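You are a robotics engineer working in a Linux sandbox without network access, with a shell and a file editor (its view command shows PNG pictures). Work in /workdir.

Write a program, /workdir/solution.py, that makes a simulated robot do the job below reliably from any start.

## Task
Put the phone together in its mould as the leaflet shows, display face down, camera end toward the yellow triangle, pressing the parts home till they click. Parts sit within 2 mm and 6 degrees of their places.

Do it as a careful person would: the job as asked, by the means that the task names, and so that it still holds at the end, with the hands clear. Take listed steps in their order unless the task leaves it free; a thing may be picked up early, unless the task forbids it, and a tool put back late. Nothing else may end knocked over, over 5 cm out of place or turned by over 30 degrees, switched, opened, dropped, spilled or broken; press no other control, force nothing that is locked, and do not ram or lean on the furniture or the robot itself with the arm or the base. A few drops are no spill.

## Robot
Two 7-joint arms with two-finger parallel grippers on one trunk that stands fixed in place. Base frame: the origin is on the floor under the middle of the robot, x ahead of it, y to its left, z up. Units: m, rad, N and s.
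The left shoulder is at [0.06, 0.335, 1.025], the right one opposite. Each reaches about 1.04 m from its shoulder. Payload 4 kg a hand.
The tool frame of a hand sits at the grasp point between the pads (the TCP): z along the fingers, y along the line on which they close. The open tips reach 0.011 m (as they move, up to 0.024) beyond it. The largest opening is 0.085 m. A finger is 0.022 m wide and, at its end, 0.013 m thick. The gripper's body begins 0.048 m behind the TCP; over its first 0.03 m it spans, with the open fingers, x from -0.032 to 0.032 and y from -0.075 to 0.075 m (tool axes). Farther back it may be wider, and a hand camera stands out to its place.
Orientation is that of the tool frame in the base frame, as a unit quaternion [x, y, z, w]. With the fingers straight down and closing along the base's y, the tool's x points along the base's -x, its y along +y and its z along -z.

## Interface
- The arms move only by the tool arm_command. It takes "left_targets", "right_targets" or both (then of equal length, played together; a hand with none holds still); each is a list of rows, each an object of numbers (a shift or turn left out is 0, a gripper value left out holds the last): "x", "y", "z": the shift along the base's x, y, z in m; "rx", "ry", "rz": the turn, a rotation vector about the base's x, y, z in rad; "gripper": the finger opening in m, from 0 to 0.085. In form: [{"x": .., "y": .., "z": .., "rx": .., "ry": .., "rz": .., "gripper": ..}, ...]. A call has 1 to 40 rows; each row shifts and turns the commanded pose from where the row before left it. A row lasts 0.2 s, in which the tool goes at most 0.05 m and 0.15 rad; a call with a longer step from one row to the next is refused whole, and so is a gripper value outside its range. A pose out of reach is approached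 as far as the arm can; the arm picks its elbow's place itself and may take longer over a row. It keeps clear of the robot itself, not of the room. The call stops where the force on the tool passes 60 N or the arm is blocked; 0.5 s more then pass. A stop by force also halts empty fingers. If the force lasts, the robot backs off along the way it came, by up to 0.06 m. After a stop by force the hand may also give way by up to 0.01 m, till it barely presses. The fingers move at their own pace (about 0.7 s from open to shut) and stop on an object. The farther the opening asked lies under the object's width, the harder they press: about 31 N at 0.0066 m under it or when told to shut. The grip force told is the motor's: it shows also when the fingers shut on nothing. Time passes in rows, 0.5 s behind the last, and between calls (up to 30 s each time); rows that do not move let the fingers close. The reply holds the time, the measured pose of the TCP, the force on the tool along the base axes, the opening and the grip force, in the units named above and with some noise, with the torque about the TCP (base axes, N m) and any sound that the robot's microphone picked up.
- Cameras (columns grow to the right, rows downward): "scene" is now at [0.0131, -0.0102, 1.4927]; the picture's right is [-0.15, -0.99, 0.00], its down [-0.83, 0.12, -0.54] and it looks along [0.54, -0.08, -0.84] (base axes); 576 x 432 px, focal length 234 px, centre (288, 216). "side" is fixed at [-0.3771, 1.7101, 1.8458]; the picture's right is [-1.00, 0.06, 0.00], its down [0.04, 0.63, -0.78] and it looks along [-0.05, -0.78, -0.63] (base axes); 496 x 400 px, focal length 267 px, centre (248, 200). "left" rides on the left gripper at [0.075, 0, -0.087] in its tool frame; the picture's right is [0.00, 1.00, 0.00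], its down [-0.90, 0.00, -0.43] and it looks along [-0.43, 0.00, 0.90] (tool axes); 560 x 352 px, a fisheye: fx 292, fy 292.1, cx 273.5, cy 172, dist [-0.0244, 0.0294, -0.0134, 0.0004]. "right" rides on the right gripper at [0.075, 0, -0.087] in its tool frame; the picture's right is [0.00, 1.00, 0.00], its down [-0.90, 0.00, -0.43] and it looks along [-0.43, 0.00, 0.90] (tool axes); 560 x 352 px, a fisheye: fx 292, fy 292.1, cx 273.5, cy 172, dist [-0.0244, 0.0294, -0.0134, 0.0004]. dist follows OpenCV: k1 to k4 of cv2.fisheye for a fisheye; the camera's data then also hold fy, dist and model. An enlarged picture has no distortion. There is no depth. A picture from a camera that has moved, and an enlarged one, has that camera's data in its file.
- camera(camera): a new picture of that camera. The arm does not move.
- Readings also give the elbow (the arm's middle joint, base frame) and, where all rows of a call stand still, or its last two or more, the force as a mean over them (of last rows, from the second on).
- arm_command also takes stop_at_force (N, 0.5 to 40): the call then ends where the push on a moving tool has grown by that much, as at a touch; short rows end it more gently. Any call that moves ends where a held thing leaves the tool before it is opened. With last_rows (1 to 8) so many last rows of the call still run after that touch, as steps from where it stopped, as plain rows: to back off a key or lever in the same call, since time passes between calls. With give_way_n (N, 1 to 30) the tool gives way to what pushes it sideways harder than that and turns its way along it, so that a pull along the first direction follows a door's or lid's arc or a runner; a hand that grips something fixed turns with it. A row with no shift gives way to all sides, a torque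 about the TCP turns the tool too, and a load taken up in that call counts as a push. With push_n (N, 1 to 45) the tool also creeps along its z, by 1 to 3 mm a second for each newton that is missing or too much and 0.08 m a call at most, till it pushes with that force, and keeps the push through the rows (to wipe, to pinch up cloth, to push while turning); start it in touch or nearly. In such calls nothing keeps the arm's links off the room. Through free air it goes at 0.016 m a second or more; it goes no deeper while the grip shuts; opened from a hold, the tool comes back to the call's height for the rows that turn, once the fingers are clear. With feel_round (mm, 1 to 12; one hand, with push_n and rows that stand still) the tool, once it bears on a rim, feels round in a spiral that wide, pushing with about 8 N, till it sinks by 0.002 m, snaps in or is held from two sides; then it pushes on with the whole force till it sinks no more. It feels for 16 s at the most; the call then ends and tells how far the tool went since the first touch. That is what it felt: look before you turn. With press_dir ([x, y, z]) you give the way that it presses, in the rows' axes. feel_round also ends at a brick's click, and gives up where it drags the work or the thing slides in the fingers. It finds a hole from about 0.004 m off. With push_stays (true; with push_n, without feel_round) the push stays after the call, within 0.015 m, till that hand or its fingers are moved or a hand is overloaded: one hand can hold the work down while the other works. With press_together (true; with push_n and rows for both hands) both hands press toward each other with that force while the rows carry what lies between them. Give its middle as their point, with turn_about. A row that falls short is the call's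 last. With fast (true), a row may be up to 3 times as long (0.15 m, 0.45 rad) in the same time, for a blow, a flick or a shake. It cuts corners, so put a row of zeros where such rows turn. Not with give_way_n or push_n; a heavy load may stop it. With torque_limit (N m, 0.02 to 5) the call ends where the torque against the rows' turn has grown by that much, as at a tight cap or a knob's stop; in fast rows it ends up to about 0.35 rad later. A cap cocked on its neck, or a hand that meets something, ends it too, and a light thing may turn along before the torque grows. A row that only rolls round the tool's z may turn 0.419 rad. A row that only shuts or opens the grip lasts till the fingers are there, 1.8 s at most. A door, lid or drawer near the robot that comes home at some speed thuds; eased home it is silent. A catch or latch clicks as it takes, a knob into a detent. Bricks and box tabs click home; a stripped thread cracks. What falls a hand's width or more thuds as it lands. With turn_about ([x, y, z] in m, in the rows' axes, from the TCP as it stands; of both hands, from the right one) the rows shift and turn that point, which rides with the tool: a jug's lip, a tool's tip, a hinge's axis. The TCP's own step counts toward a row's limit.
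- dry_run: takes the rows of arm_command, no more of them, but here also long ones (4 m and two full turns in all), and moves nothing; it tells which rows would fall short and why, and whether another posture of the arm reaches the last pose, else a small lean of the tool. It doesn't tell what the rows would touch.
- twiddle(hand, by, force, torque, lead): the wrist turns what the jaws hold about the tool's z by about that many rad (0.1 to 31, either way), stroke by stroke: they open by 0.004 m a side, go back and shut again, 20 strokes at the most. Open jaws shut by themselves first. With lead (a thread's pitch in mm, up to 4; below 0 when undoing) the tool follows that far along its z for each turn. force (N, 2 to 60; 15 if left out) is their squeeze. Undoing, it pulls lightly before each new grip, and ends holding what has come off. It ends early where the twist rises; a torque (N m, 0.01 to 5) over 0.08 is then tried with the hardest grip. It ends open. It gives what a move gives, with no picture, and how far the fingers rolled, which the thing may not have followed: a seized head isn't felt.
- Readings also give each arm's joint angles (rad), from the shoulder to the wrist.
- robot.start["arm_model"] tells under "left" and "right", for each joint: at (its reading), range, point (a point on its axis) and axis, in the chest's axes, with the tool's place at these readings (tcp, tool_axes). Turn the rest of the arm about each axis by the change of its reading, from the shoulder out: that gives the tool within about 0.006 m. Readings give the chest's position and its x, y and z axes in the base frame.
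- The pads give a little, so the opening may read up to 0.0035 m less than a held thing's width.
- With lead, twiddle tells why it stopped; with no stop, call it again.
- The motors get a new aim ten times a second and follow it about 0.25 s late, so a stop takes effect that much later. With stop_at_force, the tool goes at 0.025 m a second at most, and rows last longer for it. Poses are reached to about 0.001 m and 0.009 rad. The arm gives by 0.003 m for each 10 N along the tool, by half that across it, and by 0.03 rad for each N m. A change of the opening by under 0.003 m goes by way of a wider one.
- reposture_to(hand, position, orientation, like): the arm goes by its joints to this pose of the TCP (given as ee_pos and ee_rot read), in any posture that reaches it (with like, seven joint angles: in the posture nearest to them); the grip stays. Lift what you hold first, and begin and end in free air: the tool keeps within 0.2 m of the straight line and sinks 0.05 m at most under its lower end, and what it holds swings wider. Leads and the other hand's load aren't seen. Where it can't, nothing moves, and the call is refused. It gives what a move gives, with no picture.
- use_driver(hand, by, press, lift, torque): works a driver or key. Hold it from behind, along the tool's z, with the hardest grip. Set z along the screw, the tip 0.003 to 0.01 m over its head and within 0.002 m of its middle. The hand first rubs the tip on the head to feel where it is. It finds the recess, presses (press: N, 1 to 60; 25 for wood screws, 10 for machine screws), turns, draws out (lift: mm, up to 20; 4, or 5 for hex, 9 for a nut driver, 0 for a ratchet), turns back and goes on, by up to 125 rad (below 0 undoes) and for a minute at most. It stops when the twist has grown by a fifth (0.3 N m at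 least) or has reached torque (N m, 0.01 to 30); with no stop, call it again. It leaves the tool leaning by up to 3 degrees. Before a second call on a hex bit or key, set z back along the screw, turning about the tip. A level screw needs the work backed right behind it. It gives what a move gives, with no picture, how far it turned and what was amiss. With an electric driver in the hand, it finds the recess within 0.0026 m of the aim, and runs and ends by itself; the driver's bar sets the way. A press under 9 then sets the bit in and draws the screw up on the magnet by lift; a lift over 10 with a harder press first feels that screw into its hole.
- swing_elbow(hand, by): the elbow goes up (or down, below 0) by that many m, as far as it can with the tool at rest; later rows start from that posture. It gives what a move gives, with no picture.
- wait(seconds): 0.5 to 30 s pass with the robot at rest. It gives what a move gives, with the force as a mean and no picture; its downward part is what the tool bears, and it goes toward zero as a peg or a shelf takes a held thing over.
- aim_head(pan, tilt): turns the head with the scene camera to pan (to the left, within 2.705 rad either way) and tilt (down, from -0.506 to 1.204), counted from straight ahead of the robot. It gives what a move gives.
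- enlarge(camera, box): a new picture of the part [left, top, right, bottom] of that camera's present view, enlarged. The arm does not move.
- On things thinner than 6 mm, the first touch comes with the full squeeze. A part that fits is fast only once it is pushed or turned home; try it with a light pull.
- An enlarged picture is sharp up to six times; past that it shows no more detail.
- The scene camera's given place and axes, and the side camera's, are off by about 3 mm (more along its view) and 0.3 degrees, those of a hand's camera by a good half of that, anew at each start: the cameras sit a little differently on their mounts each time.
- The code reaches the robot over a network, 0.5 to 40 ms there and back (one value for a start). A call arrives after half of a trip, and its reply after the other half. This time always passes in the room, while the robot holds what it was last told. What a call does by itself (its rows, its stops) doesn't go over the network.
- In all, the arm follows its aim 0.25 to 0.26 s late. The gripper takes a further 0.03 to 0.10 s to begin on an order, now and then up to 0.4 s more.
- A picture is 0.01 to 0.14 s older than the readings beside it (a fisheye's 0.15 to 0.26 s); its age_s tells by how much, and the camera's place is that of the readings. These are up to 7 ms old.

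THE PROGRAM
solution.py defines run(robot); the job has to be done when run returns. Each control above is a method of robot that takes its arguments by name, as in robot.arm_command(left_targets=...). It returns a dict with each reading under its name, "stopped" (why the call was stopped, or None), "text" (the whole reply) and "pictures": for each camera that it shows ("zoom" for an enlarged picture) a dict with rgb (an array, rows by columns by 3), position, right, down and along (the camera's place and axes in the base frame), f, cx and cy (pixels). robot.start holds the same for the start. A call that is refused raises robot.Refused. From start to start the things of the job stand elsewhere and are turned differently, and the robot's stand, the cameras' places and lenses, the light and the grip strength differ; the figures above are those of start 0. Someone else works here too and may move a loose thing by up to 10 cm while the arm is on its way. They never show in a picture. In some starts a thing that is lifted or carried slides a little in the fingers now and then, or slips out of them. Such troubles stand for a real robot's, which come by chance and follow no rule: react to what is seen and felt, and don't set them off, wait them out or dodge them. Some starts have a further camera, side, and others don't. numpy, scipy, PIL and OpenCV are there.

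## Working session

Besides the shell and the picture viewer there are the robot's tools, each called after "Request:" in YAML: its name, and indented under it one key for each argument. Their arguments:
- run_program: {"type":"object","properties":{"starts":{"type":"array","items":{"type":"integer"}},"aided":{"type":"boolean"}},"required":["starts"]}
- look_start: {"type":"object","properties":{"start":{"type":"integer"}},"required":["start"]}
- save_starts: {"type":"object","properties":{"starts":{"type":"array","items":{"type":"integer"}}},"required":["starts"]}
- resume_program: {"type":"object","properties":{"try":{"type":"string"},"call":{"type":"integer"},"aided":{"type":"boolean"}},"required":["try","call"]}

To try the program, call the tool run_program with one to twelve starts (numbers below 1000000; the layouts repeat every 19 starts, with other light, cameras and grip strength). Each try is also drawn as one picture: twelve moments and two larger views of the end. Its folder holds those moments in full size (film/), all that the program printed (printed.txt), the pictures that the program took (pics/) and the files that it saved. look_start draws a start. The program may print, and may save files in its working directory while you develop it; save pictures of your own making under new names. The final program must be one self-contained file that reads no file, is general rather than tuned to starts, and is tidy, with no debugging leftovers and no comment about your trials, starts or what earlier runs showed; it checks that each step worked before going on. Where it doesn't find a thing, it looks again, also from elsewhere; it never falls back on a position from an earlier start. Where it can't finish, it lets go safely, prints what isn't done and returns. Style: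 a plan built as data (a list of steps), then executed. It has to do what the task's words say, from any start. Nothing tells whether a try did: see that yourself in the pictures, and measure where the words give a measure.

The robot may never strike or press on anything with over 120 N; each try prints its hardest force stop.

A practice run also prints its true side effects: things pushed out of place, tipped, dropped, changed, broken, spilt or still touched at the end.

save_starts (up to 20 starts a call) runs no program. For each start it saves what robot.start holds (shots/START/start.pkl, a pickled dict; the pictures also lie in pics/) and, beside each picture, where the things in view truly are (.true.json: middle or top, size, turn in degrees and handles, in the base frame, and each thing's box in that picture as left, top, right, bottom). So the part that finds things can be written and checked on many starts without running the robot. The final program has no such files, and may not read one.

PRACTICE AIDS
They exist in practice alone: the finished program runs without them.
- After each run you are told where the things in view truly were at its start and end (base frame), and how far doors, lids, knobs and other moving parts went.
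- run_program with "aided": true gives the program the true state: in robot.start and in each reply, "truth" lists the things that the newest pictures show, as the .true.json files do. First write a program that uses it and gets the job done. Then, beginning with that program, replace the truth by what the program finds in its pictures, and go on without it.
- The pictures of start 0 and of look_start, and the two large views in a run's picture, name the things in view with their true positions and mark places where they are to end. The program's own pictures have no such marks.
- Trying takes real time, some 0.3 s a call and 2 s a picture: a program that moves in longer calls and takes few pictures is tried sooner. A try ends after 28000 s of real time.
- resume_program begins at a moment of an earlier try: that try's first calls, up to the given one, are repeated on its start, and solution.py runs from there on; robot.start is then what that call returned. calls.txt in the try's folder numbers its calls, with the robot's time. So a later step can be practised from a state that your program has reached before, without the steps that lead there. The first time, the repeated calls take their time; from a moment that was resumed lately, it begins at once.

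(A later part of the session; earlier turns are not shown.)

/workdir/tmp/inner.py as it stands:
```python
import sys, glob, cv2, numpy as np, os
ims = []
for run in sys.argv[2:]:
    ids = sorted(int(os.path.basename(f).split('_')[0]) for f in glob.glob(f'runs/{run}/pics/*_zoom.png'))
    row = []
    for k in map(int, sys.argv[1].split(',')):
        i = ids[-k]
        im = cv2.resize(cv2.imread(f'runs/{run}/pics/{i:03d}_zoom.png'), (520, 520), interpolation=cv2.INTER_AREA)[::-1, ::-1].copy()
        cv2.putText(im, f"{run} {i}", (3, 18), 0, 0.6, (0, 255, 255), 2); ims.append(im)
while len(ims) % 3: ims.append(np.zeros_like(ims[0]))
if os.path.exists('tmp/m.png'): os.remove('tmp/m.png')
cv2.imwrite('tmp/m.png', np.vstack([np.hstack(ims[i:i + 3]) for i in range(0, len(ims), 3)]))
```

View /workdir/tmp/last.png

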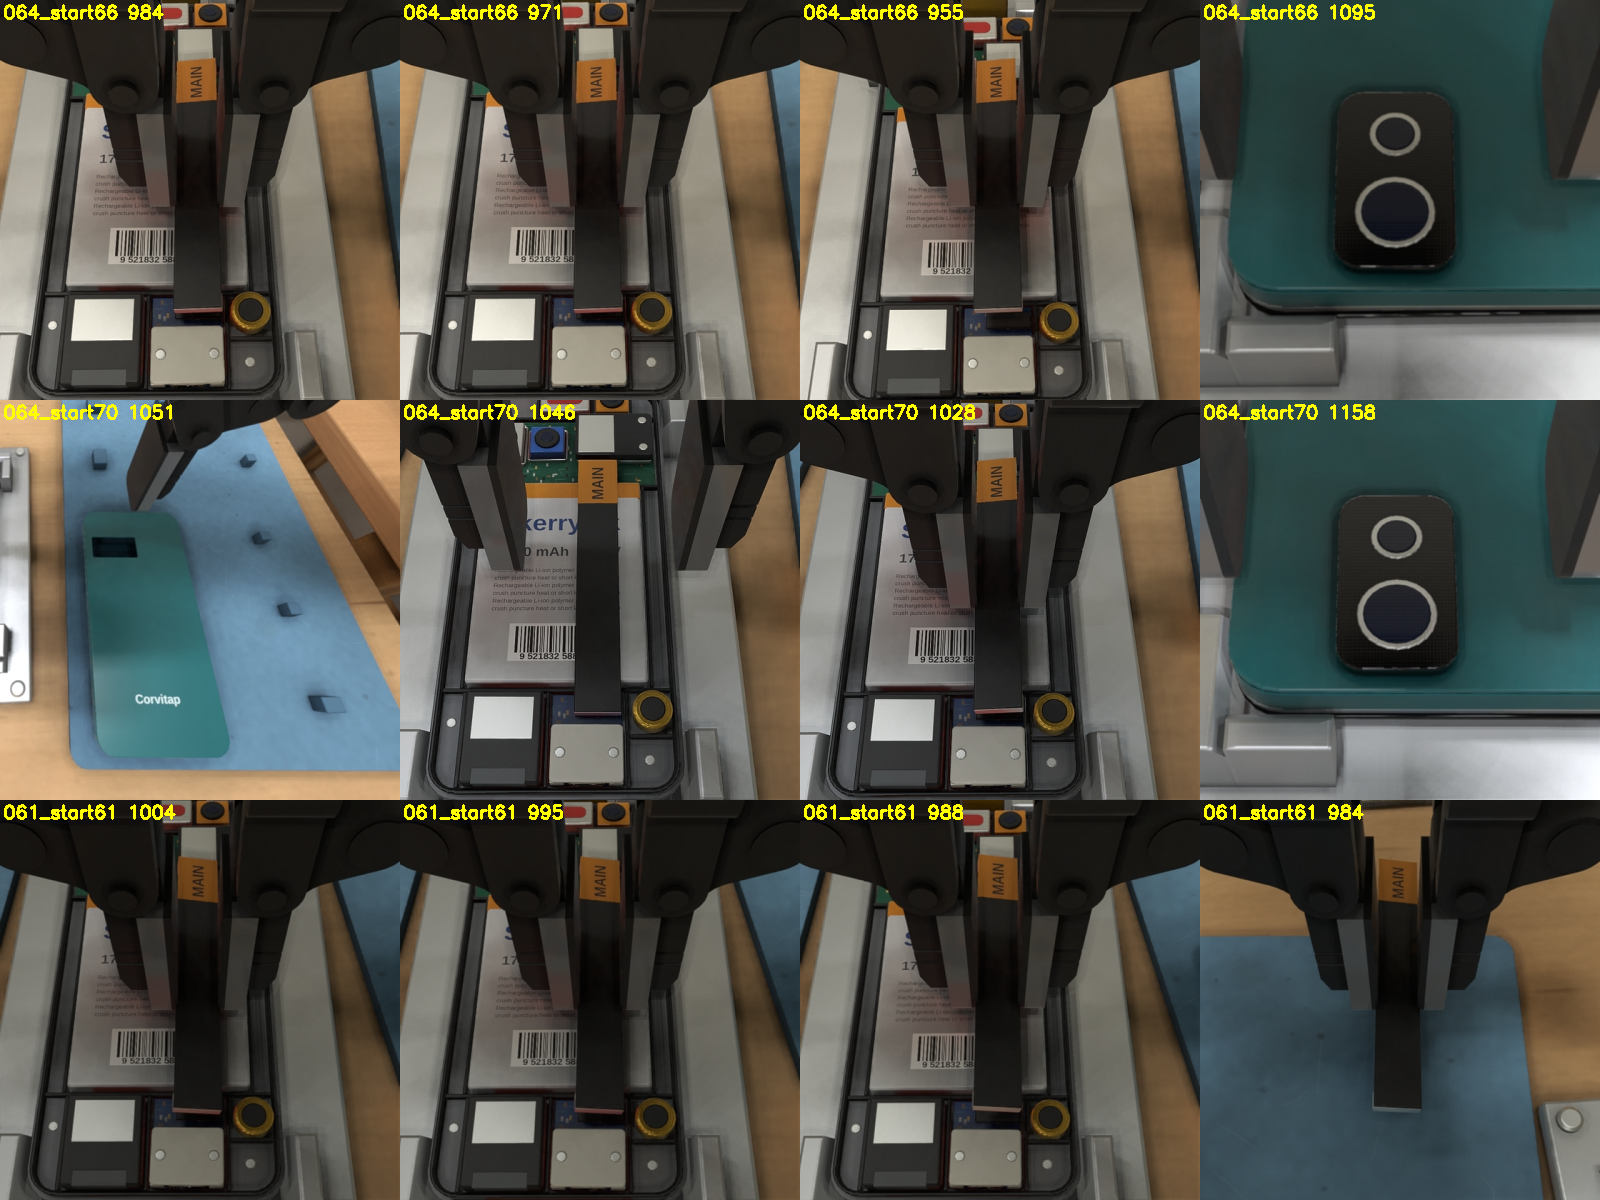

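```bash
cd /workdir; python3 tmp/inner.py 13,14 064_start66 061_start61
```

```text
(no output)
```

View /workdir/tmp/m.png

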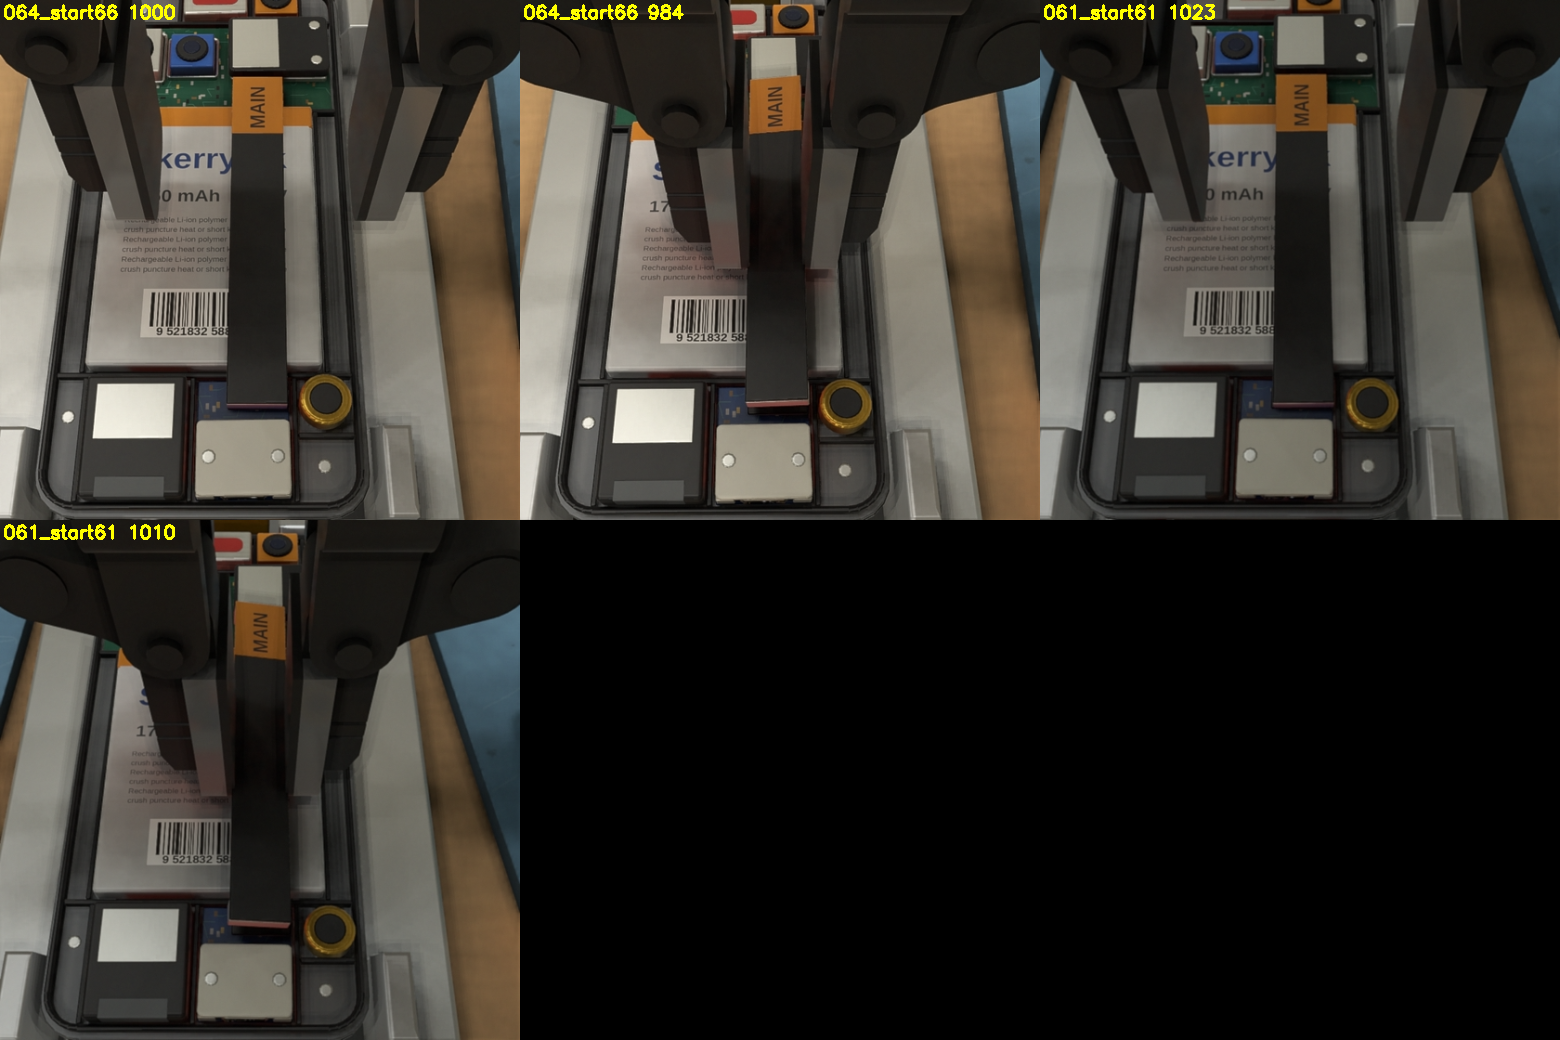

